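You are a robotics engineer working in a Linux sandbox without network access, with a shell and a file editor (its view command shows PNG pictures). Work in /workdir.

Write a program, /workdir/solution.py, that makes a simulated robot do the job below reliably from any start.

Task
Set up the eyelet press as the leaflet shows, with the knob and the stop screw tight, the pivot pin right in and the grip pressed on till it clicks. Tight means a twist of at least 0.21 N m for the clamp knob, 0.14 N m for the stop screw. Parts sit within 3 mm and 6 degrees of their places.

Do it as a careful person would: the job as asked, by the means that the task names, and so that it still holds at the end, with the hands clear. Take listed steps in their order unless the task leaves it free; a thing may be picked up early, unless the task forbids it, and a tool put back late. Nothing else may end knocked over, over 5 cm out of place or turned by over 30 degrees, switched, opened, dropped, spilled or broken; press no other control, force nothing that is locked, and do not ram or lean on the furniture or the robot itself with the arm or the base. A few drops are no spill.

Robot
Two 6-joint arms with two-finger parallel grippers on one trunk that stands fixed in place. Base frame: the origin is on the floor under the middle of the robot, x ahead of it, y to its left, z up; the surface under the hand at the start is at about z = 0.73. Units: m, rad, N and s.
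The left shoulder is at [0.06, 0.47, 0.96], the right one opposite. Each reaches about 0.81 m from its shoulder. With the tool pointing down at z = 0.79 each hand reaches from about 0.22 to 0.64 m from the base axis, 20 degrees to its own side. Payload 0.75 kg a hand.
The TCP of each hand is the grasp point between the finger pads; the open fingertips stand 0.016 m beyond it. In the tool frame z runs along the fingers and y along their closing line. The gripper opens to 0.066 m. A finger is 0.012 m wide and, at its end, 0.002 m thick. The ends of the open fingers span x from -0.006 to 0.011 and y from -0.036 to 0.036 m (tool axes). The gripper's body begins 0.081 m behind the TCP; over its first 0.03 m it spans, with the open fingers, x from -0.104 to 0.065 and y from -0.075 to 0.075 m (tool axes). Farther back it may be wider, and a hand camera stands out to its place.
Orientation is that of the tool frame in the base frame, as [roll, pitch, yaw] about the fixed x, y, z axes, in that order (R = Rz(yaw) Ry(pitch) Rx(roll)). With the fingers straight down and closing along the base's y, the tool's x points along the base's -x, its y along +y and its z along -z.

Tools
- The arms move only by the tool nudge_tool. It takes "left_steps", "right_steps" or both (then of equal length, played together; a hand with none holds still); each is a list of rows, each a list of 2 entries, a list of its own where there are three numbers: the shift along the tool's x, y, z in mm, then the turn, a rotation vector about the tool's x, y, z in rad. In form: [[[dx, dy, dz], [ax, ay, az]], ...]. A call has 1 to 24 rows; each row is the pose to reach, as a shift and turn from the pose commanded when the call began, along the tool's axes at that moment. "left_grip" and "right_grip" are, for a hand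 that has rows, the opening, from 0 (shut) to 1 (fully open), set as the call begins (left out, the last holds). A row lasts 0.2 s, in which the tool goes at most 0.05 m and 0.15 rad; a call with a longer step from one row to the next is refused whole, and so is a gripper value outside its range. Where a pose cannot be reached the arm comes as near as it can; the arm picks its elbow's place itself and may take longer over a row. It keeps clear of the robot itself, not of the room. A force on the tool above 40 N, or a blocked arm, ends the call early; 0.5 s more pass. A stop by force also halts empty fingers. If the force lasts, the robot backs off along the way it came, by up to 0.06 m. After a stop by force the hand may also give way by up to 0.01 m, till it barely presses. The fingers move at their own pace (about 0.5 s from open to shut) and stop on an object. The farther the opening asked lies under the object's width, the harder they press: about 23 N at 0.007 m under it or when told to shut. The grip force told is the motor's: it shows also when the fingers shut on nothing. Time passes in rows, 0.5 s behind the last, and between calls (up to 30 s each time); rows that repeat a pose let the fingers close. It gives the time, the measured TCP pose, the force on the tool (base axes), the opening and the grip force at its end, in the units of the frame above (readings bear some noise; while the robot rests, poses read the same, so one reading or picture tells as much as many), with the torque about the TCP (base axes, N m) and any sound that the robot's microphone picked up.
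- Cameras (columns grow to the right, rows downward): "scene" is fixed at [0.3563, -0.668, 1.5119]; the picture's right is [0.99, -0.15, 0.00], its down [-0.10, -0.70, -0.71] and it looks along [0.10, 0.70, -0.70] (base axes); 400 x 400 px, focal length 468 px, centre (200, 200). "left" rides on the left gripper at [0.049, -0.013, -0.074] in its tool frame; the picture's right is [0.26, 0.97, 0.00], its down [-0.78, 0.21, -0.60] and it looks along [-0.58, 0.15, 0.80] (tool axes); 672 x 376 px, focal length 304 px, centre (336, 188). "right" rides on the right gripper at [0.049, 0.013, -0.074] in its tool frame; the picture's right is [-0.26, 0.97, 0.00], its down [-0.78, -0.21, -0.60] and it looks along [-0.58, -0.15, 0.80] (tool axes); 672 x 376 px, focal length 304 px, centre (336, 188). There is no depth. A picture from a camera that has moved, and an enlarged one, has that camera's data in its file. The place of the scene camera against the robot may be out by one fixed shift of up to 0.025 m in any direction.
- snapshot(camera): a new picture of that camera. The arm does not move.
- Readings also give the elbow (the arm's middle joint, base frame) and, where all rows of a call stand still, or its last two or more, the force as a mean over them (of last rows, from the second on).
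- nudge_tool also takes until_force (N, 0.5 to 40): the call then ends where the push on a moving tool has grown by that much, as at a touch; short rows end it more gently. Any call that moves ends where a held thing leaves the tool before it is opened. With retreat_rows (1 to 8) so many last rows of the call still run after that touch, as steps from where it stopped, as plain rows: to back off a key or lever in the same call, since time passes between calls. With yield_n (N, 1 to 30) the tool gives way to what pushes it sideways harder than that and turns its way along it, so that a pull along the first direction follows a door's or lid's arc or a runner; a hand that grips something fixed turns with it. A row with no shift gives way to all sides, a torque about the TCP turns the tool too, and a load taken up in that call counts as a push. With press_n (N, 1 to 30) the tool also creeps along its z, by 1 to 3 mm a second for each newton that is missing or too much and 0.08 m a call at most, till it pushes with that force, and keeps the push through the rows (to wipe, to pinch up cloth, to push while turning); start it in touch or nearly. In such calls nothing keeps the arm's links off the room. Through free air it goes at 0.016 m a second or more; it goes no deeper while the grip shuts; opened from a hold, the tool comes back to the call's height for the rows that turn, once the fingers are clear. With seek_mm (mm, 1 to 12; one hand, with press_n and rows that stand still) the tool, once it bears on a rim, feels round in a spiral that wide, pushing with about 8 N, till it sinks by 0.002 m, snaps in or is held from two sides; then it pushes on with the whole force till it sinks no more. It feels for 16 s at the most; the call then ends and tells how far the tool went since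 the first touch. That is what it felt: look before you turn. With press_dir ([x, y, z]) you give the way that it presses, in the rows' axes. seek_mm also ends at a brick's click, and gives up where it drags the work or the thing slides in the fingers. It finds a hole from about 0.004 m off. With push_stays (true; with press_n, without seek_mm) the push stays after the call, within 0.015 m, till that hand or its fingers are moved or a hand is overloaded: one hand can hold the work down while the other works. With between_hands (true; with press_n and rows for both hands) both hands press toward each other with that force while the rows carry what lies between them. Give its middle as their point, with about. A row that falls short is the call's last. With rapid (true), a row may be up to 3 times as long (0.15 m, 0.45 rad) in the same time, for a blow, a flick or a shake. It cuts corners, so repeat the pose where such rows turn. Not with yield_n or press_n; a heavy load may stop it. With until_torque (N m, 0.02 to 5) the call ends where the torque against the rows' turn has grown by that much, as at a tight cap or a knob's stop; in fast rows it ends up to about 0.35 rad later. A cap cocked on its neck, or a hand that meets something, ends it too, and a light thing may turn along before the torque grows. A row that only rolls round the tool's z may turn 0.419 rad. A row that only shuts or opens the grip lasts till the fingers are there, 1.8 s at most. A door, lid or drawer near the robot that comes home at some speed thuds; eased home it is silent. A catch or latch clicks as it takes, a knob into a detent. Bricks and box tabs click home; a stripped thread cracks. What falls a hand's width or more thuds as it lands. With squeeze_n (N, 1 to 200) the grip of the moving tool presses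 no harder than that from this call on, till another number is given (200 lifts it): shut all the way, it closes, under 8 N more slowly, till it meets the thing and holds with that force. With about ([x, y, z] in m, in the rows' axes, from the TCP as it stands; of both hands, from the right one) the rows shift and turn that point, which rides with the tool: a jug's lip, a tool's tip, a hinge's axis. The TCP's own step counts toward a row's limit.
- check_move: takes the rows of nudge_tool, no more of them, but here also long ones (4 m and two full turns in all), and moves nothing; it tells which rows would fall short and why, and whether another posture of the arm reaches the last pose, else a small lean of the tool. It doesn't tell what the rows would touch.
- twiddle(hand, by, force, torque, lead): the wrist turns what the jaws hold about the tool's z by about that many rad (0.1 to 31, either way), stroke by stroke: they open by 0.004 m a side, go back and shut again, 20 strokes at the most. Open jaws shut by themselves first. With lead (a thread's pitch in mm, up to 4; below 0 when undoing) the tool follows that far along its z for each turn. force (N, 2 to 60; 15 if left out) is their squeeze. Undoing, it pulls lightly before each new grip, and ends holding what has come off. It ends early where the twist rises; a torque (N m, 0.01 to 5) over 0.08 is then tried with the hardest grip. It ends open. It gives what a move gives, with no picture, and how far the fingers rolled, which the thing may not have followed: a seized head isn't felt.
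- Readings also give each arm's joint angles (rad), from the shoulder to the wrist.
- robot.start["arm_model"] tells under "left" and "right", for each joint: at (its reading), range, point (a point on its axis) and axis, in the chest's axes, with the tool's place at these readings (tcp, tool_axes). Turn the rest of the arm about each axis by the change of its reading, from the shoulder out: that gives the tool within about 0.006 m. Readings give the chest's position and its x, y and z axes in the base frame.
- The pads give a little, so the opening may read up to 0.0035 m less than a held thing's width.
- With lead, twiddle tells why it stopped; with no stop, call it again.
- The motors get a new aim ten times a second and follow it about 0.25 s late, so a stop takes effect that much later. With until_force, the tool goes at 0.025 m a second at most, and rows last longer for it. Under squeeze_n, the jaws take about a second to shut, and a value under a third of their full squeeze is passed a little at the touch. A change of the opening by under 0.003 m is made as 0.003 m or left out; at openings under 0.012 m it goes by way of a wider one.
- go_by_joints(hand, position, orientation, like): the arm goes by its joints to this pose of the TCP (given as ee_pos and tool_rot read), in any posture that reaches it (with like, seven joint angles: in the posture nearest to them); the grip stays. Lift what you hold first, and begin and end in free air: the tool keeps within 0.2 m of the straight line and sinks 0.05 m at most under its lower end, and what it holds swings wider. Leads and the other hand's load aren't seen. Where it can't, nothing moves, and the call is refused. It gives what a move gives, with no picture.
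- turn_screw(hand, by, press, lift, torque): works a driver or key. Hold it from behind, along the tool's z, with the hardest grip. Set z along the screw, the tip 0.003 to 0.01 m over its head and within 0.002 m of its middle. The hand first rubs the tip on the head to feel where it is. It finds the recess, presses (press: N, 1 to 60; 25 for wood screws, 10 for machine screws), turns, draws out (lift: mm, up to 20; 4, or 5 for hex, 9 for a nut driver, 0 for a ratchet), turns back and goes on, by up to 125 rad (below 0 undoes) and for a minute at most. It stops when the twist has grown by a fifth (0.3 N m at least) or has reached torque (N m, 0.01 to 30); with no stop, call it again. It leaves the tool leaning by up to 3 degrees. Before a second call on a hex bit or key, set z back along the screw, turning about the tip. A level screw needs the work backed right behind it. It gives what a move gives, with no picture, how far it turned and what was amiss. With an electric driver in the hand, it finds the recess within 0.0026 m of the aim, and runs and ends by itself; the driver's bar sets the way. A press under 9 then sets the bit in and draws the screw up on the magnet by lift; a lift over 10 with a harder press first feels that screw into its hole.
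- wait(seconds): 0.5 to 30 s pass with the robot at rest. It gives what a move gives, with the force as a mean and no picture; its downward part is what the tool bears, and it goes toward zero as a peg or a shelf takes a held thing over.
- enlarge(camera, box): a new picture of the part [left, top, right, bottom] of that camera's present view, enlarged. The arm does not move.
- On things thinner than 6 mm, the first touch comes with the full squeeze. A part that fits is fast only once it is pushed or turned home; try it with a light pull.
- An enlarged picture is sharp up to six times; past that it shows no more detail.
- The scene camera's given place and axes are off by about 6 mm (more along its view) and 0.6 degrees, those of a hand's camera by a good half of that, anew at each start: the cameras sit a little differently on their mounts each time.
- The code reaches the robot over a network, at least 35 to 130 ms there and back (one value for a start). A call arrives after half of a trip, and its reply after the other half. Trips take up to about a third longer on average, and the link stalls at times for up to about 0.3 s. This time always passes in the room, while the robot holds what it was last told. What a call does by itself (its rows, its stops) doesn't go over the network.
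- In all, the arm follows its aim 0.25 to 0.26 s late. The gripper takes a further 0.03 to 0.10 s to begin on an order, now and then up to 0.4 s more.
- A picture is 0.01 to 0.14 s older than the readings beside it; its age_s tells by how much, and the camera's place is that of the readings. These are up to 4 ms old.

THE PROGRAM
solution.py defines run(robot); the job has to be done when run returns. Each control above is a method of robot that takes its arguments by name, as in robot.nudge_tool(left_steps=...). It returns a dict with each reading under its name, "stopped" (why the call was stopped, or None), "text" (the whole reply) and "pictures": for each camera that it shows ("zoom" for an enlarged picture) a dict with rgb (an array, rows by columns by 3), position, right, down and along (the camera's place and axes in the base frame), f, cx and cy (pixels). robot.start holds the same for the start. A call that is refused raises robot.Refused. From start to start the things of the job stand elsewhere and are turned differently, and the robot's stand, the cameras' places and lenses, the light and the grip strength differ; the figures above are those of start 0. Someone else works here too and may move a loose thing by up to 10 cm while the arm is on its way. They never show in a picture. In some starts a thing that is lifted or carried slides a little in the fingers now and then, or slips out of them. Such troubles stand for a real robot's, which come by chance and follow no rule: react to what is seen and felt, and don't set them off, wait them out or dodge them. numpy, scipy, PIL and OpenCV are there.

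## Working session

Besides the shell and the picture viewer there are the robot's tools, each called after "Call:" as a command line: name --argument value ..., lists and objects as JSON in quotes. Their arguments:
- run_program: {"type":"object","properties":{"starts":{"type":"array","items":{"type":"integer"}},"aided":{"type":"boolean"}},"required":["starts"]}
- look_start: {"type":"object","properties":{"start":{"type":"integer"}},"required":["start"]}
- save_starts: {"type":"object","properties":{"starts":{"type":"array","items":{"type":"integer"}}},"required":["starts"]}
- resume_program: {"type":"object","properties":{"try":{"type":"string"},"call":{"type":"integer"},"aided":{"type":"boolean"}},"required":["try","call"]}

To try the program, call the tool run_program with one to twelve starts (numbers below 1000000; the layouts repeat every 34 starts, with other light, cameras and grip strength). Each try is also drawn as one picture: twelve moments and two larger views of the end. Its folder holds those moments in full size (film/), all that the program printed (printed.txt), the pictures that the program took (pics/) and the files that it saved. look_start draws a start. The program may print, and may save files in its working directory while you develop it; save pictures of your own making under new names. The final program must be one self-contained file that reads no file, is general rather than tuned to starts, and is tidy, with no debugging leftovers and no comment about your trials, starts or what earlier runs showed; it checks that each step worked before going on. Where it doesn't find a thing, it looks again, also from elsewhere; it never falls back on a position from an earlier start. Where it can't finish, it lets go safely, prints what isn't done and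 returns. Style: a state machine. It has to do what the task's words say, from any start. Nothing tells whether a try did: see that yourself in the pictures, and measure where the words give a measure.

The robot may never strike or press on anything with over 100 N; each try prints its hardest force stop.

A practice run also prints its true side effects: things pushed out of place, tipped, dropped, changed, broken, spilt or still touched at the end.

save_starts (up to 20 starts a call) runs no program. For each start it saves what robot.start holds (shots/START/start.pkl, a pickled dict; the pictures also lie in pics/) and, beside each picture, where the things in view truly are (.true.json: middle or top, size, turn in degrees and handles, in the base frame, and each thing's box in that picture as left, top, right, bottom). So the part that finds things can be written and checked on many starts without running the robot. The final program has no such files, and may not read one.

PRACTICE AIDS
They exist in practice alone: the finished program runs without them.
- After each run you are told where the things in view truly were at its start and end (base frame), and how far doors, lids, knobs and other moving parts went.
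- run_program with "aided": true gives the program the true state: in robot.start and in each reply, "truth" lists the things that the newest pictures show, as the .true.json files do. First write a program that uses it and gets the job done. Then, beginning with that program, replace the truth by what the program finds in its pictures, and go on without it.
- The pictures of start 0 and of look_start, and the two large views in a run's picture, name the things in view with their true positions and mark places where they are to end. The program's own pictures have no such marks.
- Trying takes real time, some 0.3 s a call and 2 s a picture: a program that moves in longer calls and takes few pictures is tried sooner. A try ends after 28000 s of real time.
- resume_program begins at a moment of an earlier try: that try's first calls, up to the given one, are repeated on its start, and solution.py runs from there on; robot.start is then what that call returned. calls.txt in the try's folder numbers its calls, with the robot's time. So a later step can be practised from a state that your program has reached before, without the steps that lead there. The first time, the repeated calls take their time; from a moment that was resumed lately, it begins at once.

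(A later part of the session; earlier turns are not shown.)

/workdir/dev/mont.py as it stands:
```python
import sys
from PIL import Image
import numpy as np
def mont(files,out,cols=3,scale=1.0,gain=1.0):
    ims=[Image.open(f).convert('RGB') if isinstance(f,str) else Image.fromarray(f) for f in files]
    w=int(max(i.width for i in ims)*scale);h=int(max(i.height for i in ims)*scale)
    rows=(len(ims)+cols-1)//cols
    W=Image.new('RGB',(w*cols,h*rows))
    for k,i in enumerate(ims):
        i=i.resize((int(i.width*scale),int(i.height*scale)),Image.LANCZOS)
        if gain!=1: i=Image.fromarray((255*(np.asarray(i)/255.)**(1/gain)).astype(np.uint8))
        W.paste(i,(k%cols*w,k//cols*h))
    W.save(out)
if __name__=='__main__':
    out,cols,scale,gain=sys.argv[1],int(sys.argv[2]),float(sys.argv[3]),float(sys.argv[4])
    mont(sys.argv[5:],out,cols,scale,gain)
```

```bash
cd /workdir && cat src/f_calib.py src/g_arm.py src/h_find.py
```

```text
# ------------------------------------------------------------- calibration

def twists(points, axes, about):
    """How a point moves and turns with each joint, one column a joint."""
    return np.vstack([np.cross(axes, about - points).T, axes.T])


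class Calibration:
    """Joint offsets, camera mounts and the press's pose, learnt from the hand cameras' sights of the press."""

    def __init__(self):
        self.offset = {h: np.zeros(6) for h in HANDS}
        self.mount = dict(CAMERA)
        self.mount_seen = {h: (CAMERA[h], spread(0.003, 0.006)) for h in HANDS}
        self.recent = {h: [] for h in HANDS}
        self.press = None
        self.sights = []

    def true_angles(self, hand, q):
        """Motor angles corrected by the offsets and by what the last sights near them left unexplained."""
        total, extra = 0.15, np.zeros(6)
        for age, (near, rest) in enumerate(self.recent[hand][::-1]):
            weight = 0.5 ** age * math.exp(-0.5 * (norm(q - near) / 0.3) ** 2)
            total, extra = total + weight, extra + weight * rest
        return q + self.offset[hand] + extra / total

    def motor_angles(self, hand, q):
        guess = q - self.offset[hand]
        return guess + q - self.true_angles(hand, guess)

    def tool(self, hand, q):
        return forward(hand, self.true_angles(hand, q))

    def _mismatch(self, hand, q, seen, cover):
        points, axes, tool = joint_frames(hand, q + self.offset[hand])
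        camera = tool @ self.mount[hand]
        T = camera @ seen
        by_joints = twists(points, axes, T[:3, 3])
        R = tool[:3, :3]
        by_mount = np.hstack([np.vstack([R, np.zeros((3, 3))]), twists(tool[:3, 3], R.T, T[:3, 3])])
        M = np.kron(np.eye(2), camera[:3, :3])
        weight = np.linalg.inv(M @ cover @ M.T + by_joints @ by_joints.T * JOINT_NOISE ** 2)
        return np.concatenate(gap(T, self.press)), by_joints, by_mount, weight

    def add(self, hand, q, camera, fit, solve=True):
        """Takes in a fit of the press that was made with the camera thought to be at that pose."""
        M = np.kron(np.eye(2), camera[:3, :3])
        cover = M.T @ np.linalg.inv(fit.info + spread(0.1, 0.5)) @ M
        sight = (hand, q, inv(camera) @ fit.T, cover)
        self.sights = self.sights[:30] + self.sights[30:][-30:] + [sight]
        if self.press is None:
            self.press = pose(rot(EZ * heading(fit.T[:3, 0])), np.r_[fit.T[:2, 3], BENCH_Z])
        if solve:
            self.solve()
        error, by_joints, _, weight = self._mismatch(*sight)
        self.recent[hand] = self.recent[hand][-3:] + [(q, JOINT_NOISE ** 2 * by_joints.T @ weight @ error)]
        return math.sqrt(error @ weight @ error / 6)

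    def solve(self):
        for _ in range(3 if len(self.sights) < 20 else 1):
            H, b = np.zeros((28, 28)), np.zeros(28)
            for k, hand in enumerate(HANDS):
                o, m = slice(12 * k, 12 * k + 6), slice(12 * k + 6, 12 * k + 12)
                H[o, o] = np.diag(OFFSET_SPREAD ** -2.0)
                b[o] = -H[o, o] @ self.offset[hand]
                seen, H[m, m] = self.mount_seen[hand]
                b[m] = H[m, m] @ np.concatenate(gap(UPRIGHT, seen @ inv(self.mount[hand])))
            H[24:, 24:] = np.diag([1.0, 1.0, 0.0005 ** -2, 1.0])
            b[26] = H[26, 26] * (BENCH_Z - self.press[2, 3])
            for sight in self.sights:
                error, by_joints, by_mount, weight = self._mismatch(*sight)
                if sum(s[0] == sight[0] for s in self.sights) > 5:
                    weight = weight / (1 + error @ weight @ error / 60)
                J, k = np.zeros((6, 28)), 12 * HANDS.index(sight[0])
                J[:, k:k + 12], J[:, 24:] = np.hstack([by_joints, by_mount]), -np.eye(6)[:, [0, 1, 2, 5]]
                H += J.T @ weight @ J
                b += J.T @ weight @ error
            step = np.linalg.solve(H, b)
            for k, hand in enumerate(HANDS):
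                self.offset[hand] = self.offset[hand] + step[12 * k:12 * k + 6]
                self.mount[hand] = nudged(UPRIGHT, step[12 * k + 6:12 * k + 12]) @ self.mount[hand]
            self.press = nudged(self.press, np.r_[step[24:27], 0, 0, step[27]])


JOINT_NOISE = 0.0012
OFFSET_SPREAD = np.array([0.012, 0.01, 0.01, 0.035, 0.025, 0.05])


# -------------------------------------------------------------------- arms

OPEN = 0.066
PARKED = np.array([-0.5, -0.5, 2.0, 0.0, 1.6, 0.0])
# A joint rests off its command by: a constant, a share of its load, its friction, and friction that grows with the load.
LAG = np.array([[0, 0, 4, 0], [4, 2.6, 11, 1.4], [0, 2.2, 4, 1.8], [0, 8, 4.5, 3], [0, 6, 6, 2], [0, 0, 5, 0]]) * MM
LAG_SPREAD = np.array([[1, 0, 1, 0], [3, 0.7, 3, 0.4], [4, 1.5, 3, 0.8], [1, 3, 1, 2], [1, 4, 1, 2], [1, 1, 1, 1]]) * MM
LAG_NOISE = np.array([1.3, 1.7, 2.2, 3.5, 3.0, 3.5]) * MM


class Trouble(Exception):
    """A step did not go as planned."""


def joint_load(hand, q):
    """Torque of the arm's own weight about each joint."""
    P, axes, T = joint_frames(hand, q)
    torque = np.zeros(6)
    for last, mass, centre in ((2, 0.8, 0.3 * P[1] + 0.7 * P[2]), (3, 0.75, (P[2] + P[4]) / 2),
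                               (5, 0.12, P[4] + 0.045 * T[:3, 2]), (6, 0.7, apply(T, (-0.012, 0, -0.11)))):
        torque[:last] += 9.81 * mass * np.cross(centre - P[:last], axes[:last])[:, 2]
    return torque


def lag_terms(hand, q, way):
    load = joint_load(hand, q)
    return np.c_[np.ones(6), load, -way, -way * np.abs(load)]


class Arm:
    """One arm. It is told true joint angles and leads its soft joints by as much as they lag."""

    def __init__(self, robot, hand, calibration):
        self.robot, self.hand, self.calibration = robot, hand, calibration
        self.lag, self.doubt = LAG.copy(), np.array([np.diag(s ** 2) for s in LAG_SPREAD])
        self.way, self.command, self.opening = np.zeros(6), None, OPEN
        self.q = np.delete(robot.start[hand + "_joint angles"], 2)
        self.read(robot.start)
        self.aim = self.q

    def read(self, reply):
        self.reply, self.width = reply, round(float(reply[self.hand + "_grip_width"]), 4)
        R = Rotation.from_euler("xyz", reply[self.hand + "_tool_rot"]).as_matrix()
        self.q = np.delete(reply[self.hand + "_joint angles"], 2)
        self.read_pose(pose(R, reply[self.hand + "_ee_pos"]))

    def read_pose(self, T):
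        q = inverse(self.hand, T, self.q)
        if q is not None and np.abs(q - self.q).max() < 0.2:
            self.q = q

    def angles(self):
        return self.calibration.true_angles(self.hand, self.q)

    def tool(self):
        return forward(self.hand, self.angles())

    def camera(self):
        return self.tool() @ self.calibration.mount[self.hand]

    def jump(self, command):
        """Sets the motors' command outright."""
        T = forward(self.hand, command)
        self.read(self.robot.go_by_joints(hand=self.hand, position=T[:3, 3].tolist(), like=np.insert(command, 2, 0).tolist(),
                                          orientation=Rotation.from_matrix(T[:3, :3]).as_euler("xyz").tolist()))
        self.command, self.aim, self.way = command, self.q, np.zeros(6)

    def relax(self):
        """Commands the arm to where it is, so that it presses on nothing."""
        self.jump(self.q - (lag_terms(self.hand, self.q, np.zeros(6)) * self.lag).sum(1))

    def send(self, commands, **options):
        """Plays motor commands as rows; tells why they were cut short, if they were."""
        if self.command is None:
            self.relax()
        poses, last = [], self.command
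        for command in commands:
            d, w = gap(forward(self.hand, last), forward(self.hand, command))
            n = int(max(norm(d) / 0.045, norm(w) / 0.135)) + 1
            poses += list(np.linspace(last, command, n + 1)[1:])
            last = command
        for first in range(0, len(poses), 24):
            back, batch = inv(forward(self.hand, self.command)), poses[first:first + 24]
            steps = [back @ forward(self.hand, q) for q in batch]
            rows = [[(T[:3, 3] / MM).tolist(), rotvec(T[:3, :3]).tolist()] for T in steps]
            self.read(self.robot.nudge_tool(**{self.hand + "_steps": rows, self.hand + "_grip": self.opening / OPEN}, **options))
            self.command = batch[-1]
            reason = self.reply["stopped"]
            if reason:
                self.relax()
                return reason
        return None

    def follow(self, path, pace=0.035, free=True, **options):
        """Goes through true postures, so far a row; a free move, one that touches nothing, teaches the lag."""
        start = self.q if free else self.aim
        commands, last = [], start
        for posture in path:
            posture = self.calibration.motor_angles(self.hand, posture)
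            n = int(norm((posture - last) * [0.5, 0.55, 0.45, 0.28, 0.3, 0.28]) / pace) + 1
            for k, q in enumerate(np.linspace(last, posture, n + 1)[1:]):
                way = np.clip(self.way + (posture - last) / n / LAG_NOISE, -1, 1)
                if np.abs(way - self.way)[:3].max() > 1 and norm(posture - last) / n > 0.006:
                    here = q - (posture - last) / n
                    commands.append(here - (lag_terms(self.hand, here, 0.8 * way) * self.lag).sum(1))
                self.way = way
                commands.append(q - (lag_terms(self.hand, q, way) * self.lag).sum(1))
            last = posture
        before = commands[-2] if len(commands) > 1 else self.command if self.command is not None else commands[-1]
        end = commands.pop()
        self.aim = last
        reason = self.send(commands + [before + (end - before) * s for s in (0.6, 0.88, 1, 1)], **options)
        if free and reason:
            raise Trouble("the " + self.hand + " arm was stopped: " + str(reason))
        if free:
            self.learn(norm(last - start))
        return reason

    def learn(self, travel):
        terms = lag_terms(self.hand, self.q, self.way)
        for j in range(6):
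            self.doubt[j, 0, 0] += (LAG_SPREAD[j, 0] * (0.35 + min(travel, 1))) ** 2
            gain = self.doubt[j] @ terms[j] / (terms[j] @ self.doubt[j] @ terms[j] + LAG_NOISE[j] ** 2)
            self.lag[j] += gain * np.clip(self.q[j] - self.aim[j], -0.015, 0.015)
            self.doubt[j] -= np.outer(gain, terms[j] @ self.doubt[j])
        self.lag = np.clip(self.lag, LAG - 5 * LAG_SPREAD, LAG + 5 * LAG_SPREAD)

    def postures(self, poses, start=None):
        """True joint angles along straight lines through the poses."""
        q = self.calibration.true_angles(self.hand, self.aim) if start is None else start
        path, last = [], forward(self.hand, q)
        for T in poses:
            d, w = gap(last, T)
            n = int(max(norm(d) / 0.015, norm(w) / 0.1)) + 1
            for i in range(1, n + 1):
                ahead = inverse(self.hand, blend(last, T, i / n), q)
                if ahead is None or np.abs(ahead - q).max() > 0.9 or not comfortable(ahead, -0.1):
                    raise Trouble("the " + self.hand + " arm cannot follow a line")
                path.append(q := ahead)
            last = T
        return path

    def line(self, *poses, pace=0.008, free=True, **options):
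        return self.follow(self.postures(poses, self.angles() if free else None), pace, free, **options)

    def settle(self, T, point=(0, 0, 0.008), limit=0.0006, tries=5):
        """Repeats a move until a point of the tool is within limit (one, or one for each base axis) of its place."""
        for _ in range(tries):
            if norm((apply(T, point) - apply(self.tool(), point)) / limit) < 1 and norm(gap(T, self.tool())[1]) < DEG:
                return
            self.line(T)

    def grip(self, opening, squeeze=200):
        if self.command is None:
            self.relax()
        self.opening = min(opening, OPEN)
        self.send([self.command] * 3, squeeze_n=squeeze)


# ----------------------------------------------------------- finding things

# How each thing may rest: the tilt of its z from the vertical, its turns about that z, and the step of heading to try.
RESTS = {"rack": [(0, (0,), 5)], "rest": [(0, (0,), 5)], "spring": [(0, (0,), 45), (90, (0, 90, 180, 270), 15)],
         "screw": [(90, (0,), 12), (180, (0,), 360), (70, (0,), 15)], "shoe": [(0, (0,), 7.5)],
         "knob": [(90, (0,), 12), (180, (0,), 360), (69, (0,), 15)], "pin": [(85, (0,), 12), (180, (0,), 360)],
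         "grip": [(90, (0,), 10), (0, (0,), 360)], "ram": [(86, (0,), 7.5), (180, (0,), 360)], "lever": [(90, (0, 90), 5)],
         "die": [(0, (0,), 360), (157, (0,), 45), (90, (0,), 20), (62, (0,), 20)]}
TOPS = {"rack": 0.012, "rest": 0.012, "shoe": 0.01, "press": 0.014}
LEVEL = np.array([[0, 0, 1.0], [0, -1, 0], [1, 0, 0]])
STOWED = {"ram": ("rack", pose(None, (-0.028, 0.0625, 0.012))), "lever": ("rest", pose(LEVEL, (-0.086, 0.04, 0.032))),
          "pin": ("rest", pose(rot(-EZ * 90 * DEG) @ LEVEL, (-0.06, -0.01, 0.025))),
          "grip": ("rest", pose(LEVEL, (0.013, -0.03, 0.029)))}
# The least and most brightness, redness and yellowness of each thing.
STEEL, BLACK = ((-0.9, 0.9), (-0.22, 0.25), (-0.22, 0.4)), ((-3, -0.1), (-0.25, 0.2), (-0.25, 0.25))
WOOD = ((-0.9, 0.7), (0.12, 0.5), (0.15, 0.6))
TINTS = {"rack": WOOD, "rest": WOOD, "shoe": ((-3, 0.2),) + BLACK[1:], "die": STEEL, "knob": BLACK, "ram": STEEL,
         "screw": ((-2, 1), (0.05, 0.6), (0.55, 3)), "spring": ((-2, 0.6), (0.3, 3), (-0.4, 0.35)),
         "pin": ((-2, 1), (0.5, 3), (0.4, 3)), "grip": BLACK, "lever": STEEL}


def tints(rgb, neutral):
    """Brightness, redness and yellowness of pixels, as logarithms against the bench's colour."""
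    r, g, b = np.moveaxis(np.log((np.asarray(rgb, np.float32) + 6) / (neutral + 6)), -1, 0)
    return (r + g + b) / 3, r - g, g - b


def bench_colour(view):
    """The commonest pale colour in the upper, free part of a picture."""
    pixels = cv2.resize(view.rgb[:200], None, fx=0.125, fy=0.125, interpolation=cv2.INTER_AREA).reshape(-1, 3)
    level, red, yellow = tints(pixels, np.array([90, 98, 108], np.float32))
    place = np.c_[level * 0.25, red, yellow]
    crowd = np.exp(-cdist(place, place, "sqeuclidean") / 0.004).sum(1)
    return pixels[(crowd * np.exp(-(red ** 2 + yellow ** 2) / 0.05 - np.minimum(level + 0.5, 0) ** 2 / 0.1)).argmax()].astype(np.float32)


def blobs(mask, least, close=3):
    """Centre and area of each patch of a mask, the largest first."""
    mask = cv2.morphologyEx(mask.astype(np.uint8), cv2.MORPH_CLOSE, np.ones((close, close), np.uint8))
    _, _, stats, centres = cv2.connectedComponentsWithStats(mask)
    return sorted(((c, s[4]) for c, s in zip(centres[1:], stats[1:]) if s[4] >= least), key=lambda b: -b[1])


def slid(view, shape, T, reach, others=(), blur=2.0, most=200):
    """Score and pose of a shape after it is swung about the camera to where its edges match best."""
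    score, shift, _ = view.slide(shape, T, reach, others, blur, most)
    uv = view.project(apply(T, shape.middle))[0]
    return score, turned(T, swing(unit(view.rays(uv)), unit(view.rays(uv + shift))), view.T[:3, 3])


def on_workplace(P):
    """Which points, in the press's frame, lie on the stretch of bench that belongs to this job."""
    return (P[..., 0] > -0.31) & (P[..., 0] < 0.19) & (np.abs(P[..., 1]) < 0.5)


def best_of(scored, n):
    return [item[1] for item in sorted(scored, key=lambda item: -item[0])[:n]]


def lowest(name, T):
    return apply(T, np.vstack(SHAPES[name].pieces))[:, 2].min()


def middle(name, T):
    return apply(T, SHAPES[name].middle)


def laid(name, R, spot):
    """The pose of a thing that is turned by R and rests on the bench with its middle over a spot."""
    T = pose(R, np.r_[spot[:2], 0] - R @ SHAPES[name].middle)
    return shifted(T, EZ * (BENCH_Z - lowest(name, T)))


def rest_turns(name):
    return [rot(EZ * yaw * DEG) @ rot(EY * tilt * DEG) @ rot(EZ * spin * DEG)
            for tilt, spins, step in RESTS[name] for spin in spins for yaw in np.arange(0, 360, step)]


def tinted(name, rgb, neutral):
    """Mask of the pixels that have a thing's colour."""
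    return np.all([(t > low) & (t < high) for t, (low, high) in zip(tints(rgb, neutral), TINTS[name])], axis=0)


def colour_share(name, T, view, neutral):
    inside = view.cover([(SHAPES[name], T)]) & ~view.fingers()
    return float(tinted(name, view.rgb[inside], neutral).mean()) if inside.any() else 0.0


def merit(fit):
    return fit.support * min(1, fit.count / 120) ** 0.5


def looseness(name, T, shift, turn):
    """What is known of a thing's pose; the spring's coil shows its turn, but nothing else fixes that."""
    return spread(shift, (turn, turn, 0.6 if name == "spring" else turn), T[:3, :3])


def recognise(name, view, uv, reach, others, turns=None):
    """The best fit of a thing that rests, any way up, within reach (m) of where a pixel points."""
    shape, spot = SHAPES[name], view.on_level(uv, BENCH_Z + 0.015)
    density = np.clip(42 / shape.radius, 600, 2200)
    rough = view.crop(spot, shape.radius + reach + 0.01, density)
    pixels = int(reach * rough.f / rough.project(spot)[1])
    lift = EZ * (0 if name in BOARDS else 0.004)
    guesses = [slid(rough, shape, shifted(laid(name, R, spot), lift), pixels, others, 1.6, 100) for R in turns or rest_turns(name)]
    tilt = 0.02 if name in BOARDS else 0.003 / shape.radius
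    fits = []
    for T in best_of(guesses, 6):
        T = fit_edges(shape, T, [rough], looseness(name, T, 0.012, tilt), others, (4, 3, 2, 1.2), most=200).T
        fits.append(fit_edges(shape, T, [view], looseness(name, T, 0.008, tilt), others, (3, 2, 1.3), most=400))
    return max(fits, key=lambda fit: merit(fit) * fit.count ** 0.1)


def oddities(view, known, press):
    """Pixels round which a picture shows edges of all directions that no known thing explains, the clearest first."""
    small = [(shape, T) for shape, T in known if shape not in (SHAPES["rack"], SHAPES["rest"], SHAPES["press"], SHAPES["shoe"])]
    explained = (view.fingers(5) | view.cover(small, 3)).astype(np.uint8)
    for shape, T in known:
        if len(shape.P):
            for u, v in np.rint(view.project(apply(T, shape.P[view.samples(shape, T, most=3000)]))[0]).astype(int):
                cv2.circle(explained, (u, v), 3, 1, -1)
    maps = np.array([cv2.GaussianBlur(m * m * (1 - explained), (0, 0), 6) for m in view.maps()])
    odd = np.sqrt(maps[:4] * maps[4:]).sum(0)
    v, u = np.nonzero((odd >= cv2.dilate(odd, np.ones((19, 19), np.uint8))) & (odd > 0.012))
    uv = np.c_[u, v][np.argsort(-odd[v, u])].astype(float)
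    spots = view.on_level(uv, BENCH_Z + 0.015)
    return uv[on_workplace(apply(inv(press), spots)) & (np.linalg.norm(spots - view.T[:3, 3], axis=1) < 0.52)]


def loosened(info, shift, turn):
    """What is left of the knowledge of a pose when so much doubt is added."""
    return np.linalg.inv(np.linalg.inv(info + spread(0.1, 1.0)) + np.linalg.inv(spread(shift, turn)))


def fused(new, old):
    """Two fits of one thing made into one, or the new one alone where they disagree."""
    difference = np.concatenate(gap(new.T, old.T))
    step = np.linalg.solve(new.info + old.info, old.info @ difference)
    if step @ new.info @ difference > 60:
        return new
    return Fit(nudged(new.T, step), new.info + old.info, new.support, new.count)
```

```bash
cd /workdir && cat src/i_sight.py dev/hooks.py dev/t6.py dev/util.py
```

```text
# ----------------------------------------------------------------- looking

GAZE = unit([0, -0.22, 1])
MIDDLE = np.array([0.46, 0.02, BENCH_Z])


def camera_pose(picture):
    axes = np.c_[picture["right"], picture["down"], picture["along"]]
    return pose(Rotation.from_matrix(axes).as_matrix(), picture["position"])


class Cell:
    """The two arms, and what is known about the things before them."""

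    def __init__(self, robot):
        self.robot, self.calibration = robot, Calibration()
        self.arms = {hand: Arm(robot, hand, self.calibration) for hand in HANDS}
        self.things, self.certainty, self.held, self.neutral = {}, {}, {}, {}
        self.rng = np.random.default_rng(0)

    def obstacles(self, without=()):
        known = dict(self.things)
        if self.calibration.press is None:
            known["unknown"] = pose(None, MIDDLE)
        else:
            known["press"] = self.calibration.press
        return [(SHAPES[name], T) for name, T in known.items() if name not in without]

    def held_points(self, hand):
        if hand not in self.held:
            return None
        name, T = self.held[hand]
        return apply(T, SHAPES[name].P[::len(SHAPES[name].P) // 120])

    def space(self, hand, without=(), alone=False):
        other = self.arms[OTHER[hand]]
        rival = None if alone else body_balls(other.hand, other.angles(), other.width, self.held_points(other.hand))
        return Space(hand, self.obstacles(without), self.arms[hand].width, self.held_points(hand), rival)

    def travel(self, hand, q, margin=0.025):
        """Takes an arm to a posture through free space."""
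        path = self.space(hand).route(self.arms[hand].angles(), q, margin)
        if path is None:
            raise Trouble("the " + hand + " arm finds no free way")
        self.arms[hand].follow(path)

    def park(self, hand):
        if norm(self.arms[hand].angles() - PARKED) > 0.2:
            self.travel(hand, PARKED)

    def look(self, hand, point=None, radius=0.05):
        """A picture from a hand's camera, enlarged round a point if one is given."""
        arm = self.arms[hand]
        if point is None:
            picture = self.robot.snapshot(camera=hand)["pictures"][hand]
        else:
            lens = self.robot.start["pictures"][hand]
            size, c = np.array(lens["rgb"].shape[1::-1]), apply(inv(arm.camera()), point)
            depth = max(c[2], 0.02)
            span = np.rint(size * np.clip(2 * radius * lens["f"] / depth / size[1], 1 / 6, 1))
            corner = np.clip(np.rint(np.array([lens["cx"], lens["cy"]]) + lens["f"] * c[:2] / depth - span / 2), 0, size - span)
            picture = self.robot.enlarge(camera=hand, box=np.r_[corner, corner + span].astype(int).tolist())["pictures"]["zoom"]
        arm.read_pose(camera_pose(picture) @ inv(CAMERA[hand]))
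        return View(picture, arm.camera(), [(jaws_shape(arm.width), inv(self.calibration.mount[hand]))])

    def screens(self, hand, without=()):
        """Everything that may stand between a hand's camera and what it looks at."""
        other = self.arms[OTHER[hand]]
        held = [(SHAPES[name], self.arms[h].tool() @ T) for h, (name, T) in self.held.items() if name not in without]
        solid = self.obstacles(tuple(without) + ("unknown", "clutter", "backdrop"))
        return solid + held + [(jaws_shape(other.width), other.tool()), (SHAPES["palm"], other.tool())]

    def vantage(self, hand, point, distance, side=EZ, firmness=3.0, without=(), room=0.035):
        """A posture from which the hand's camera sees a point, as nearly as may be from that side."""
        mount, here, options = self.calibration.mount[hand], self.arms[hand].angles(), []
        for _ in range(1500):
            R = tool_axes(heading(point - SHOULDER[hand]) + self.rng.uniform(-1.7, 1.7), self.rng.uniform(-0.6, 1.6))
            R = R @ rot(EZ * self.rng.normal() * 0.8)
            sight, stretch = R @ mount[:3, :3] @ GAZE, self.rng.uniform(-0.1, 0.9) ** 3
            q = inverse(hand, pose(R, point - R @ mount[:3, 3] - sight * distance * (1 + stretch)))
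            if comfortable(q, 0.05):
                options.append((firmness * norm(sight + unit(side)) + 2 * stretch + 0.25 * norm(q - here), q))
        space, screens = self.space(hand), self.screens(hand, without)
        around = point + np.vstack([np.eye(3), -np.eye(3)[:2]]) * 0.006
        for _, q in sorted(options, key=lambda option: option[0]):
            eye = (forward(hand, q) @ mount)[:3, 3]
            if space.room(q) > room and not any(s.hides(apply(inv(T), around), apply(inv(T), eye), 0).any() for s, T in screens):
                return q
        return None

    def visit(self, hand, *args, **options):
        q = self.vantage(hand, *args, **options)
        if q is not None:
            self.travel(hand, q)
        return q is not None

    def measure_mount(self, hand, views):
        """Finds where the camera sits on the hand from how it sees the fingers."""
        jaws = jaws_shape(self.arms[hand].width)
        views = [view.moved(CAMERA[hand], ()) for view in views]
        starts = [pose(None, d) for d in itertools.product(np.arange(-10, 11, 2) * MM, repeat=3)]
        starts = best_of([(views[-1].match(jaws, T, blur=4), T) for T in starts], 8)
        fit = max((fit_edges(jaws, T, views[-2:], spread(0.008, 0.005), (), (7, 4, 2), UPRIGHT, 200) for T in starts),
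                  key=lambda f: f.support)
        fit = fit_edges(jaws, fit.T, views, spread(0.008, 0.006), (), (2, 1.5, 1), UPRIGHT)
        if fit.support > 0.45:
            self.calibration.mount[hand] = inv(fit.T) @ CAMERA[hand]
            self.calibration.mount_seen[hand] = (self.calibration.mount[hand], spread(0.0003, 0.004))
        note("mount", hand, fit.support, fit.T[:3, 3] / MM)

    def search_press(self, hand, view):
        """Tries the press on each large blue patch of a picture."""
        press, fits = SHAPES["press"], [Fit(UPRIGHT)]
        _, red, yellow = tints(cv2.blur(view.rgb, (3, 3)), self.neutral[hand])
        for centre, _ in blobs((red < -0.2) & (yellow < -0.08), 250)[:3]:
            spot, guesses = view.on_level(centre, BENCH_Z + 0.045), []
            if norm(spot - MIDDLE) < 0.45:
                for yaw in np.arange(-64, 73, 8) * DEG:
                    R = rot(EZ * yaw)
                    guesses.append(slid(view, press, pose(R, spot - R @ (-0.005, 0.025, 0.045)), 30))
                fits += [fit_edges(press, T, [view], spread(0.02, 0.08), (), (8, 6, 4, 3, 2, 1.5, 1), most=400)
                         for T in best_of(guesses, 5)]
        return max(fits, key=lambda f: f.support * min(1, f.count / 200))

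    def sight_press(self, hand, views, rough=False):
        """Fits the press in pictures taken from one posture and so corrects the calibration and the pictures' pose."""
        arm, press, T = self.arms[hand], SHAPES["press"], self.calibration.press
        others = self.screens(hand, ["press"])
        fit = fit_edges(press, T, views[:1], spread(0.003, 0.012), others, (5, 3, 2), most=400)
        if rough or fit.support < 0.55:
            eye, axis = views[0].T[:3, 3], views[0].T[:3, 2]
            guesses = [slid(views[0], press, shifted(turned(T, axis * roll * DEG, eye), axis * depth), 55 if rough else 25, others, 2.5)
                       for roll in ((-7.5, -5, -2.5, 0, 2.5, 5, 7.5) if rough else (0,)) for depth in (-0.01, 0, 0.01)]
            fit = max([fit] + [fit_edges(press, G, views[:1], spread(0.02, 0.08), others, (8, 6, 4, 3, 2), most=400)
                               for G in best_of(guesses, 4 if rough else 2)], key=lambda f: f.support)
        fit = fit_edges(press, fit.T, views, spread(0.005, 0.03), others, (2.5, 1.5, 1))
        good = fit.support > 0.5 and fit.count > 100
        note("press", hand, fit.support, fit.count, (apply(fit.T, (0, 0, 0.08)) - apply(T, (0, 0, 0.08))) / MM)
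        show("press", views[0], [(press, fit.T)], others, not good)
        if good:
            self.calibration.add(hand, arm.q, views[0].T, fit)
            for view in views:
                view.T = arm.camera()
        return good

    def find_press(self, hand):
        """Looks down on the bench from high up until the press is made out."""
        views = []
        for x, y in ((0, 0), (0, -0.15), (0, 0.15), (-0.1, 0), (0.08, 0)):
            spot = MIDDLE + (x, y, 0) if self.calibration.press is None else self.calibration.press[:3, 3] + (x / 2, y / 2, 0)
            if self.visit(hand, spot, 0.44, (-0.35, -0.15 * SIDE[hand], 1), without=["press"]):
                views.append(self.look(hand))
                self.neutral[hand] = bench_colour(views[-1])
                self.measure_mount(hand, views[-2:])
                view = views[-1].moved(self.arms[hand].camera(), [(jaws_shape(OPEN), inv(self.calibration.mount[hand]))])
                fit = self.search_press(hand, view)
                note("search", hand, fit.support, fit.count)
                show("search", view, [(SHAPES["press"], fit.T)])
                if fit.support > 0.52 and fit.count > 150:
                    self.calibration.add(hand, self.arms[hand].q, view.T, fit)
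                    return
        raise Trouble("the press was not found")

    def calibrate(self, hand):
        """Views the press from several sides, from afar at first."""
        seen, views = 0, []
        for distance, side in ((0.4, (-0.8, 0.5, 1)), (0.36, (0, 0.6, 1)), (0.33, (-0.7, -0.3, 1)), (0.28, (-0.1, 0, 1)),
                               (0.26, (-0.2, 1.2, 1)), (0.24, (-1.2, 0.8, 1)), (0.24, (-1.1, -0.3, 1))):
            spot = apply(self.calibration.press, (-0.01, 0.01, 0.07))
            if self.visit(hand, spot, distance, np.multiply(side, (1, -SIDE[hand], 1)), without=["press"], room=0.045):
                views.append(self.look(hand))
                seen += self.sight_press(hand, views[-1:], rough=seen < 3)
        if seen < 4:
            raise Trouble("the " + hand + " camera does not make out the press")
        self.measure_mount(hand, views[-5:])
        self.calibration.solve()

    def roam(self, centre, spread_by):
        """Yields hands and their pictures, each aimed at the part of the bench that has been seen least so far."""
        cells = np.array([(x, y, BENCH_Z + 0.018) for x in np.arange(0.16, 0.76, 0.02) for y in np.arange(-0.56, 0.62, 0.02)])
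        local = apply(inv(self.calibration.press), cells)
        cells = cells[on_workplace(local) & (SHAPES["press"].distance(local) > 0)]
        want = np.exp(-0.5 * (np.linalg.norm((cells - centre)[:, :2], axis=1) / spread_by) ** 2)
        near = np.exp(-0.5 * (cdist(cells, cells) / 0.09) ** 2).astype(np.float32)
        while True:
            k = (near @ want).argmax()
            hand = "left" if cells[k, 1] > self.rng.uniform(-0.04, 0.04) else "right"
            self.park(OTHER[hand])
            away = unit((cells[k] - self.calibration.press[:3, 3]) * (1, 1, 0))
            want *= 1 - 0.3 * near[k]
            if self.visit(hand, cells[k], 0.34, EZ + 0.2 * away + self.rng.normal(size=3) * 0.15, without=SHAPES):
                view = self.look(hand)
                close = np.linalg.norm(cells - view.T[:3, 3], axis=1) < 0.47
                want[close & view.open_to(cells, self.screens(hand, self.things), 0.004)] *= 0.15
                yield hand, view

    def record(self, name, fit):
        """Keeps a sight of a resting thing, joined with the last one and set down on what it lies on."""
        fit = Fit(fit.T, loosened(fit.info, 0.0003, 0.004), fit.support, fit.count)
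        if name in self.things and name in self.certainty:
            fit = fused(fit, Fit(self.things[name], loosened(self.certainty[name], 0.001, 0.008)))
        T, centre = fit.T, middle(name, fit.T)
        for axis in T[:3, :3].T[::-1][:3 if name in ("shoe", "lever") + BOARDS else 1]:
            square = EZ * np.sign(axis[2]) if abs(axis[2]) > 0.7 else unit(axis * (1, 1, 0))
            turn = swing(axis, square)
            if norm(turn) < (8 * DEG if abs(axis[2]) > 0.7 and name in TURNED else 2 * DEG):
                T = turned(T, turn, centre)
                if abs(axis[2]) > 0.7:
                    break
        levels = [BENCH_Z]
        for other, P in dict(self.things, press=self.calibration.press).items():
            if other in TOPS and other != name and SHAPES[other].distance(apply(inv(P), [[*centre[:2], P[2, 3] + 0.004]]))[0] < 0.002:
                levels.append(P[2, 3] + TOPS[other])
        fall = min((level - lowest(name, T) for level in levels), key=abs)
        cover = np.linalg.inv(fit.info)
        if abs(fall) < 0.002 + min(2 * math.sqrt(cover[2, 2]), 0.004) or name in BOARDS:
            T = shifted(T, cover[:3, 2] / (cover[2, 2] + 0.0002 ** 2) * fall)
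        note("record", name, merit(fit), middle(name, T) / MM, T[:3, 2], fall / MM)
        self.things[name], self.certainty[name] = T, fit.info

    def credible(self, hand, name, fit, view, least=0.52):
        """Whether a fit has the edges and the colour of a thing, and lies where a thing can lie."""
        centre = middle(name, fit.T)
        share = colour_share(name, fit.T, view, self.neutral[hand])
        clash = any(shape.distance(apply(inv(T), [centre]))[0] < 0 for shape, T in self.obstacles((name, "clutter", "backdrop") + BOARDS))
        note("try", name, merit(fit), fit.count, share, clash, centre / MM, (lowest(name, fit.T) - BENCH_Z) / MM)
        return (merit(fit) > least and share > (0.2 if name in ("pin", "die") else 0.4) and (name in BOARDS or not clash)
                and -0.016 < lowest(name, fit.T) - BENCH_Z < 0.05)

    def scan(self, hand, view, names):
        """Searches a picture for things, and enlarges whatever might be one of them."""
        press, neutral = self.calibration.press, self.neutral[hand]
        soft, free = cv2.blur(view.rgb, (3, 3)), ~view.fingers()
        for name in sorted(names, key=list(RESTS).index):
            shape, others = SHAPES[name], self.screens(hand)
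            area = (shape.radius * view.f / (view.T[2, 3] - BENCH_Z)) ** 2
            leads = [] if name in BOARDS else list(oddities(view, others, press)[:5 if TINTS[name] in (STEEL, TINTS["shoe"]) else 0])
            if TINTS[name] is not STEEL:
                mask = tinted("knob" if name == "shoe" else name, soft, neutral) & free & ~view.cover(self.screens(hand, BOARDS + ("press",) * (TINTS[name] is not BLACK)), 1)
                leads = [uv for uv, size in blobs(mask, area * (0.5 if name in BOARDS else 0.12), 5) if size < 6 * area][:6] + leads
            for uv in leads:
                spot = view.on_level(uv, BENCH_Z + 0.015)
                if not on_workplace(apply(inv(press), spot)) or norm(spot - view.T[:3, 3]) > 0.55:
                    continue
                if shape.radius > 0.03:
                    fit = recognise(name, view, uv, min(shape.radius, 0.09), others)
                    if merit(fit) < 0.4:
                        continue
                    close = view if name in BOARDS else self.look(hand, middle(name, fit.T), shape.radius * 1.2)
                    fit = fit_edges(shape, fit.T, [close], looseness(name, fit.T, 0.006, 0.03), others, (5, 3, 2, 1.3))
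                else:
                    close = self.look(hand, spot, 0.042)
                    fit = recognise(name, close, close.project(spot)[0], 0.02, others)
                good = self.credible(hand, name, fit, close) and (name not in BOARDS or fit.count > 170)
                show(name + ("_yes" if good else "_no"), close, [(shape, fit.T)], others)
                if good:
                    self.record(name, fit)
                    for part, (board, T) in STOWED.items():
                        if board == name:
                            self.things.setdefault(part, self.things[name] @ T)
                    break

    def survey(self, names, centre, spread_by, views=14):
        """Looks about the bench, first round a centre, until the things are found."""
        pictures = itertools.islice(self.roam(centre, spread_by), views)
        while missing := [name for name in names if name not in self.things]:
            hand, view = next(pictures, (None, None))
            if view is None:
                break
            show("survey", view)
            self.scan(hand, view, missing)
        return missing

    def sharpen(self, hand, name):
        """Looks closely at a resting thing; tells whether it is still about where it was."""
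        shape, T, others = SHAPES[name], self.things[name], self.screens(hand, [name])
        view = self.look(hand, middle(name, T), shape.radius + 0.018)
        rough = view.crop(middle(name, T), shape.radius + 0.02, 2200)
        starts = [T @ pose(rot(EZ * a * DEG)) for a in ((0, 90, 180, 270) if name == "spring" else (0,))]
        fits = []
        for start in starts + [slid(rough, shape, S, 18, others)[1] for S in starts]:
            start = fit_edges(shape, start, [rough], looseness(name, start, 0.003, 0.05), others, (4, 3, 2), most=300).T
            fits.append(fit_edges(shape, start, [view], looseness(name, start, 0.003, 0.05), others, (3, 2, 1.3)))
        fit = max(fits, key=lambda f: merit(f) - 5 * norm(middle(name, f.T) - middle(name, T)))
        if merit(fit) < 0.62 and not (name in STOWED and merit(fit) > 0.45):
            again = recognise(name, view, view.project(middle(name, T))[0], 0.02, others)
            if merit(again) > merit(fit) + 0.07 and self.credible(hand, name, again, view):
                fit = again
        show("sharp_" + name, view, [(shape, fit.T)], others)
        if merit(fit) > 0.42:
            self.record(name, fit)
        return merit(fit) > 0.42

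    def inspect(self, hand, view=None):
        """Measures how a part sits in the fingers; tells whether it was made out there."""
        arm, (name, held) = self.arms[hand], self.held[hand]
        shape = SHAPES[name]
        view = view or self.look(hand, middle(name, arm.tool() @ held), shape.radius + 0.014)
        tool, others = arm.tool(), self.screens(hand, [name])

        def refit(T, widths):
            lever = np.eye(6)
            lever[:3, 3:] = np.cross(np.eye(3), apply(tool, PINCH) - T[:3, 3]).T
            prior = spread((0.003, 0.0006, 0.003), (0.03, 0.2, 0.03), tool[:3, :3])
            if name == "spring":
                spin = np.r_[0, 0, 0, T[:3, 2]]
                prior = np.linalg.inv(np.linalg.inv(prior) + 0.4 * np.outer(spin, spin))
            return fit_edges(shape, T, [view], lever.T @ prior @ lever, others, widths, most=400)

        T = tool @ held
        fit = max((refit(T, widths) for widths in ((12, 7, 4, 2.5, 2), (4, 2.5, 2))), key=merit)
        if merit(fit) < 0.6:
            rough = view.crop(apply(tool, PINCH), 2 * shape.radius + 0.01, 2500)
            starts = [turned(T, tool[:3, 1] * a * DEG, apply(tool, PINCH)) for a in range(-90, 91, 5)]
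            starts = best_of([slid(rough, shape, S, 20, others) for S in starts], 5)
            again = max((refit(S, (7, 4, 2.5, 2)) for S in starts), key=merit)
            fit = again if merit(again) > merit(fit) + 0.03 else fit
        now = inv(tool) @ fit.T
        note("inspect", name, merit(fit), fit.count, (middle(name, now) - middle(name, held)) / MM, swing(held[:3, 2], now[:3, 2]) / DEG, arm.width / MM)
        show("held_" + name, view, [(shape, fit.T)], others)
        if merit(fit) > 0.35:
            self.held[hand], self.certainty[name] = (name, now), fit.info
        return merit(fit) > 0.35

# ---- dev hooks
import os,time,pickle,traceback
np.set_printoptions(precision=2,suppress=True,linewidth=170)
class DEV: calls=0;t0=time.time();n=0;log=open('log.txt','w',buffering=1);truth={};simt=0;rt=0
def note(*a):
    print('[%d]'%DEV.calls,*[('%.3g'%v if abs(v)<100 else '%.1f'%v) if isinstance(v,(float,np.floating)) else v for v in a],file=DEV.log)
def show(tag,view,items=(),others=(),on=True):
    if not on: return
    im=(255*(view.rgb/255.)**(1/1.5)).astype(np.uint8)
    cols=[(255,255,0),(0,255,0),(255,0,255),(0,255,255),(255,0,0),(255,255,255)]
    for k,(shape,T) in enumerate(items):
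        for u,v in np.rint(view.project(apply(T,shape.P[view.samples(shape,T,others,3000)]))[0]).astype(int): im[v,u]=cols[k%6]
    os.makedirs('dbg',exist_ok=True);DEV.n+=1;cv2.imwrite('dbg/%04d_%03d_%s.jpg'%(DEV.calls,DEV.n,tag),im[...,::-1],[1,92])
class Spy:
    def __init__(s,r): s.__dict__['r']=r
    def __getattr__(s,k):
        a=getattr(s.r,k)
        if k in('start','Refused'): return a
        def f(**kw):
            DEV.calls+=1;t=time.time();r=a(**kw);DEV.rt+=time.time()-t
            for t in r.get('truth') or []: DEV.truth[t['name']]=t
            if r.get('stopped'): note('STOPPED',k,r['stopped'])
            if k not in('snapshot','enlarge'):
                ex=[l for l in r['text'].split('\n') if not l.startswith(('time_s','left_','right_','chest','left joints','right joints'))]
                if ex: note('TEXT',ex)
            return r
        return f
def dump(cell,tag,extra=None):
    r=cell.robot;cell.robot=None
    for a in cell.arms.values(): a.robot=None
    d=dict(cell={k:v for k,v in vars(cell).items() if k not in('arms','calibration','robot')},cal=vars(cell.calibration),arms={h:{k:v for k,v in vars(a).items() if k not in('robot','calibration','reply')} for h,a in cell.arms.items()},extra=extra,calls=DEV.calls,start=r.start)
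    pickle.dump(d,open('state_%s.pkl'%tag,'wb'));note('DUMP',tag,'real',round(time.time()-DEV.t0),'robot',round(DEV.rt))
    cell.robot=r
    for a in cell.arms.values(): a.robot=r
def restore(robot,cls,path):
    d=pickle.load(open(path,'rb'));robot.r.start=d['start'];cell=cls(robot)
    vars(cell).update(d['cell']);vars(cell.calibration).update(d['cal'])
    for h in HANDS: vars(cell.arms[h]).update(d['arms'][h])
    DEV.calls=d['calls'];return cell,d['extra']
def run(robot):
    robot=Spy(robot);c=Cell(robot);out=[]
    def keep(tag,h,v): out.append(dict(tag=tag,h=h,rgb=cv2.imencode('.png',v.rgb)[1],f=v.f,cx=v.centre[0]+.5,cy=v.centre[1]+.5,T=v.T,w=c.arms[h].width,other=c.arms[OTHER[h]].tool(),neutral=c.neutral[h]))
    for h in HANDS:
        c.park(OTHER[h]);c.find_press(h);c.things={'clutter':pose(None,MIDDLE),'backdrop':c.calibration.press};c.calibrate(h)
    for h,v in itertools.islice(c.roam(apply(c.calibration.press,(-.05,.08,0)),.22),9):
        keep('survey',h,v)
        for n in ('eyelet die','clamp knob','stop screw','return spring'):
            if n in DEV.truth and v.open_to(np.array([DEV.truth[n]['centre']]))[0] and norm(np.array(DEV.truth[n]['centre'])-v.T[:3,3])<.47: keep(n,h,c.look(h,np.array(DEV.truth[n]['centre']),.04))
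    h='left';c.park('right')
    if c.visit(h,apply(c.calibration.press,(.2,.05,.1)),.5,(-1,-.3*SIDE[h],.9),without=['press']): keep('leaflet',h,c.look(h))
    dump(c,'cal',DEV.truth)
    pickle.dump((out,vars(c.calibration),DEV.truth),open('data.pkl','wb'))
import os;os.environ["OMP_NUM_THREADS"]=os.environ["OPENBLAS_NUM_THREADS"]="1"
import pickle,sys,glob,os,time,numpy as np,cv2
sys.path.insert(0,'/workdir/dev')
from mont import mont
for _f in sorted(glob.glob('/workdir/src/*.py')): exec(compile(open(_f).read(),_f,'exec'))
np.set_printoptions(precision=2,suppress=True,linewidth=170)
def reading(r,h):
    return pose(Rotation.from_euler('xyz',r[h+'_tool_rot']).as_matrix(), r[h+'_ee_pos'])
def campose(p): return pose(Rotation.from_matrix(np.c_[p['right'],p['down'],p['along']]).as_matrix(),p['position'])
def ortho(p,T,o,a,b,ra,rb,s=4,gam=1.5,grid=10):
    A,B=np.meshgrid(np.arange(ra[0],ra[1],np.sign(ra[1]-ra[0])/s),np.arange(rb[0],rb[1],np.sign(rb[1]-rb[0])/s))
    c=apply(T,(np.array(o)+A[...,None]*a+B[...,None]*b)*MM)
    im=cv2.remap(p['rgb'],(p['cx']-.5+p['f']*c[...,0]/c[...,2]).astype('f'),(p['cy']-.5+p['f']*c[...,1]/c[...,2]).astype('f'),cv2.INTER_CUBIC)
    im=(255*(im/255.)**(1/gam)).astype(np.uint8)
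    for u in range(-300,300,grid):
        for v in range(-300,300,grid):
            q=(int((u-ra[0])*s*np.sign(ra[1]-ra[0])),int((v-rb[0])*s*np.sign(rb[1]-rb[0])))
            cv2.circle(im,q,1,(255,255,0),-1)
            if v==0: cv2.putText(im,str(u),(q[0]-8,10),0,.3,(255,0,0))
            if u==0: cv2.putText(im,str(v),(0,q[1]+3),0,.3,(255,0,0))
    return im
def draw(view,items,scale=1,gam=1.4,others=(),most=3000):
    im=(255*(view.rgb/255.)**(1/gam)).astype(np.uint8)
    im=cv2.resize(im,None,fx=scale,fy=scale,interpolation=cv2.INTER_CUBIC)
    cols=[(255,255,0),(0,255,0),(255,0,255),(0,255,255),(255,0,0),(255,255,255)]
    for k,(shape,T) in enumerate(items):
        i=view.samples(shape,T,others,most)
        uv=(view.project(apply(T,shape.P[i]))[0]+.5)*scale-.5
        for u,v in np.rint(uv).astype(int): im[v,u]=cols[k%6]
    return im
def vortho(view,T,*a,**k):
    return ortho(dict(rgb=view.rgb,f=view.f,cx=view.centre[0]+.5,cy=view.centre[1]+.5),inv(view.T)@T,*a,**k)
```

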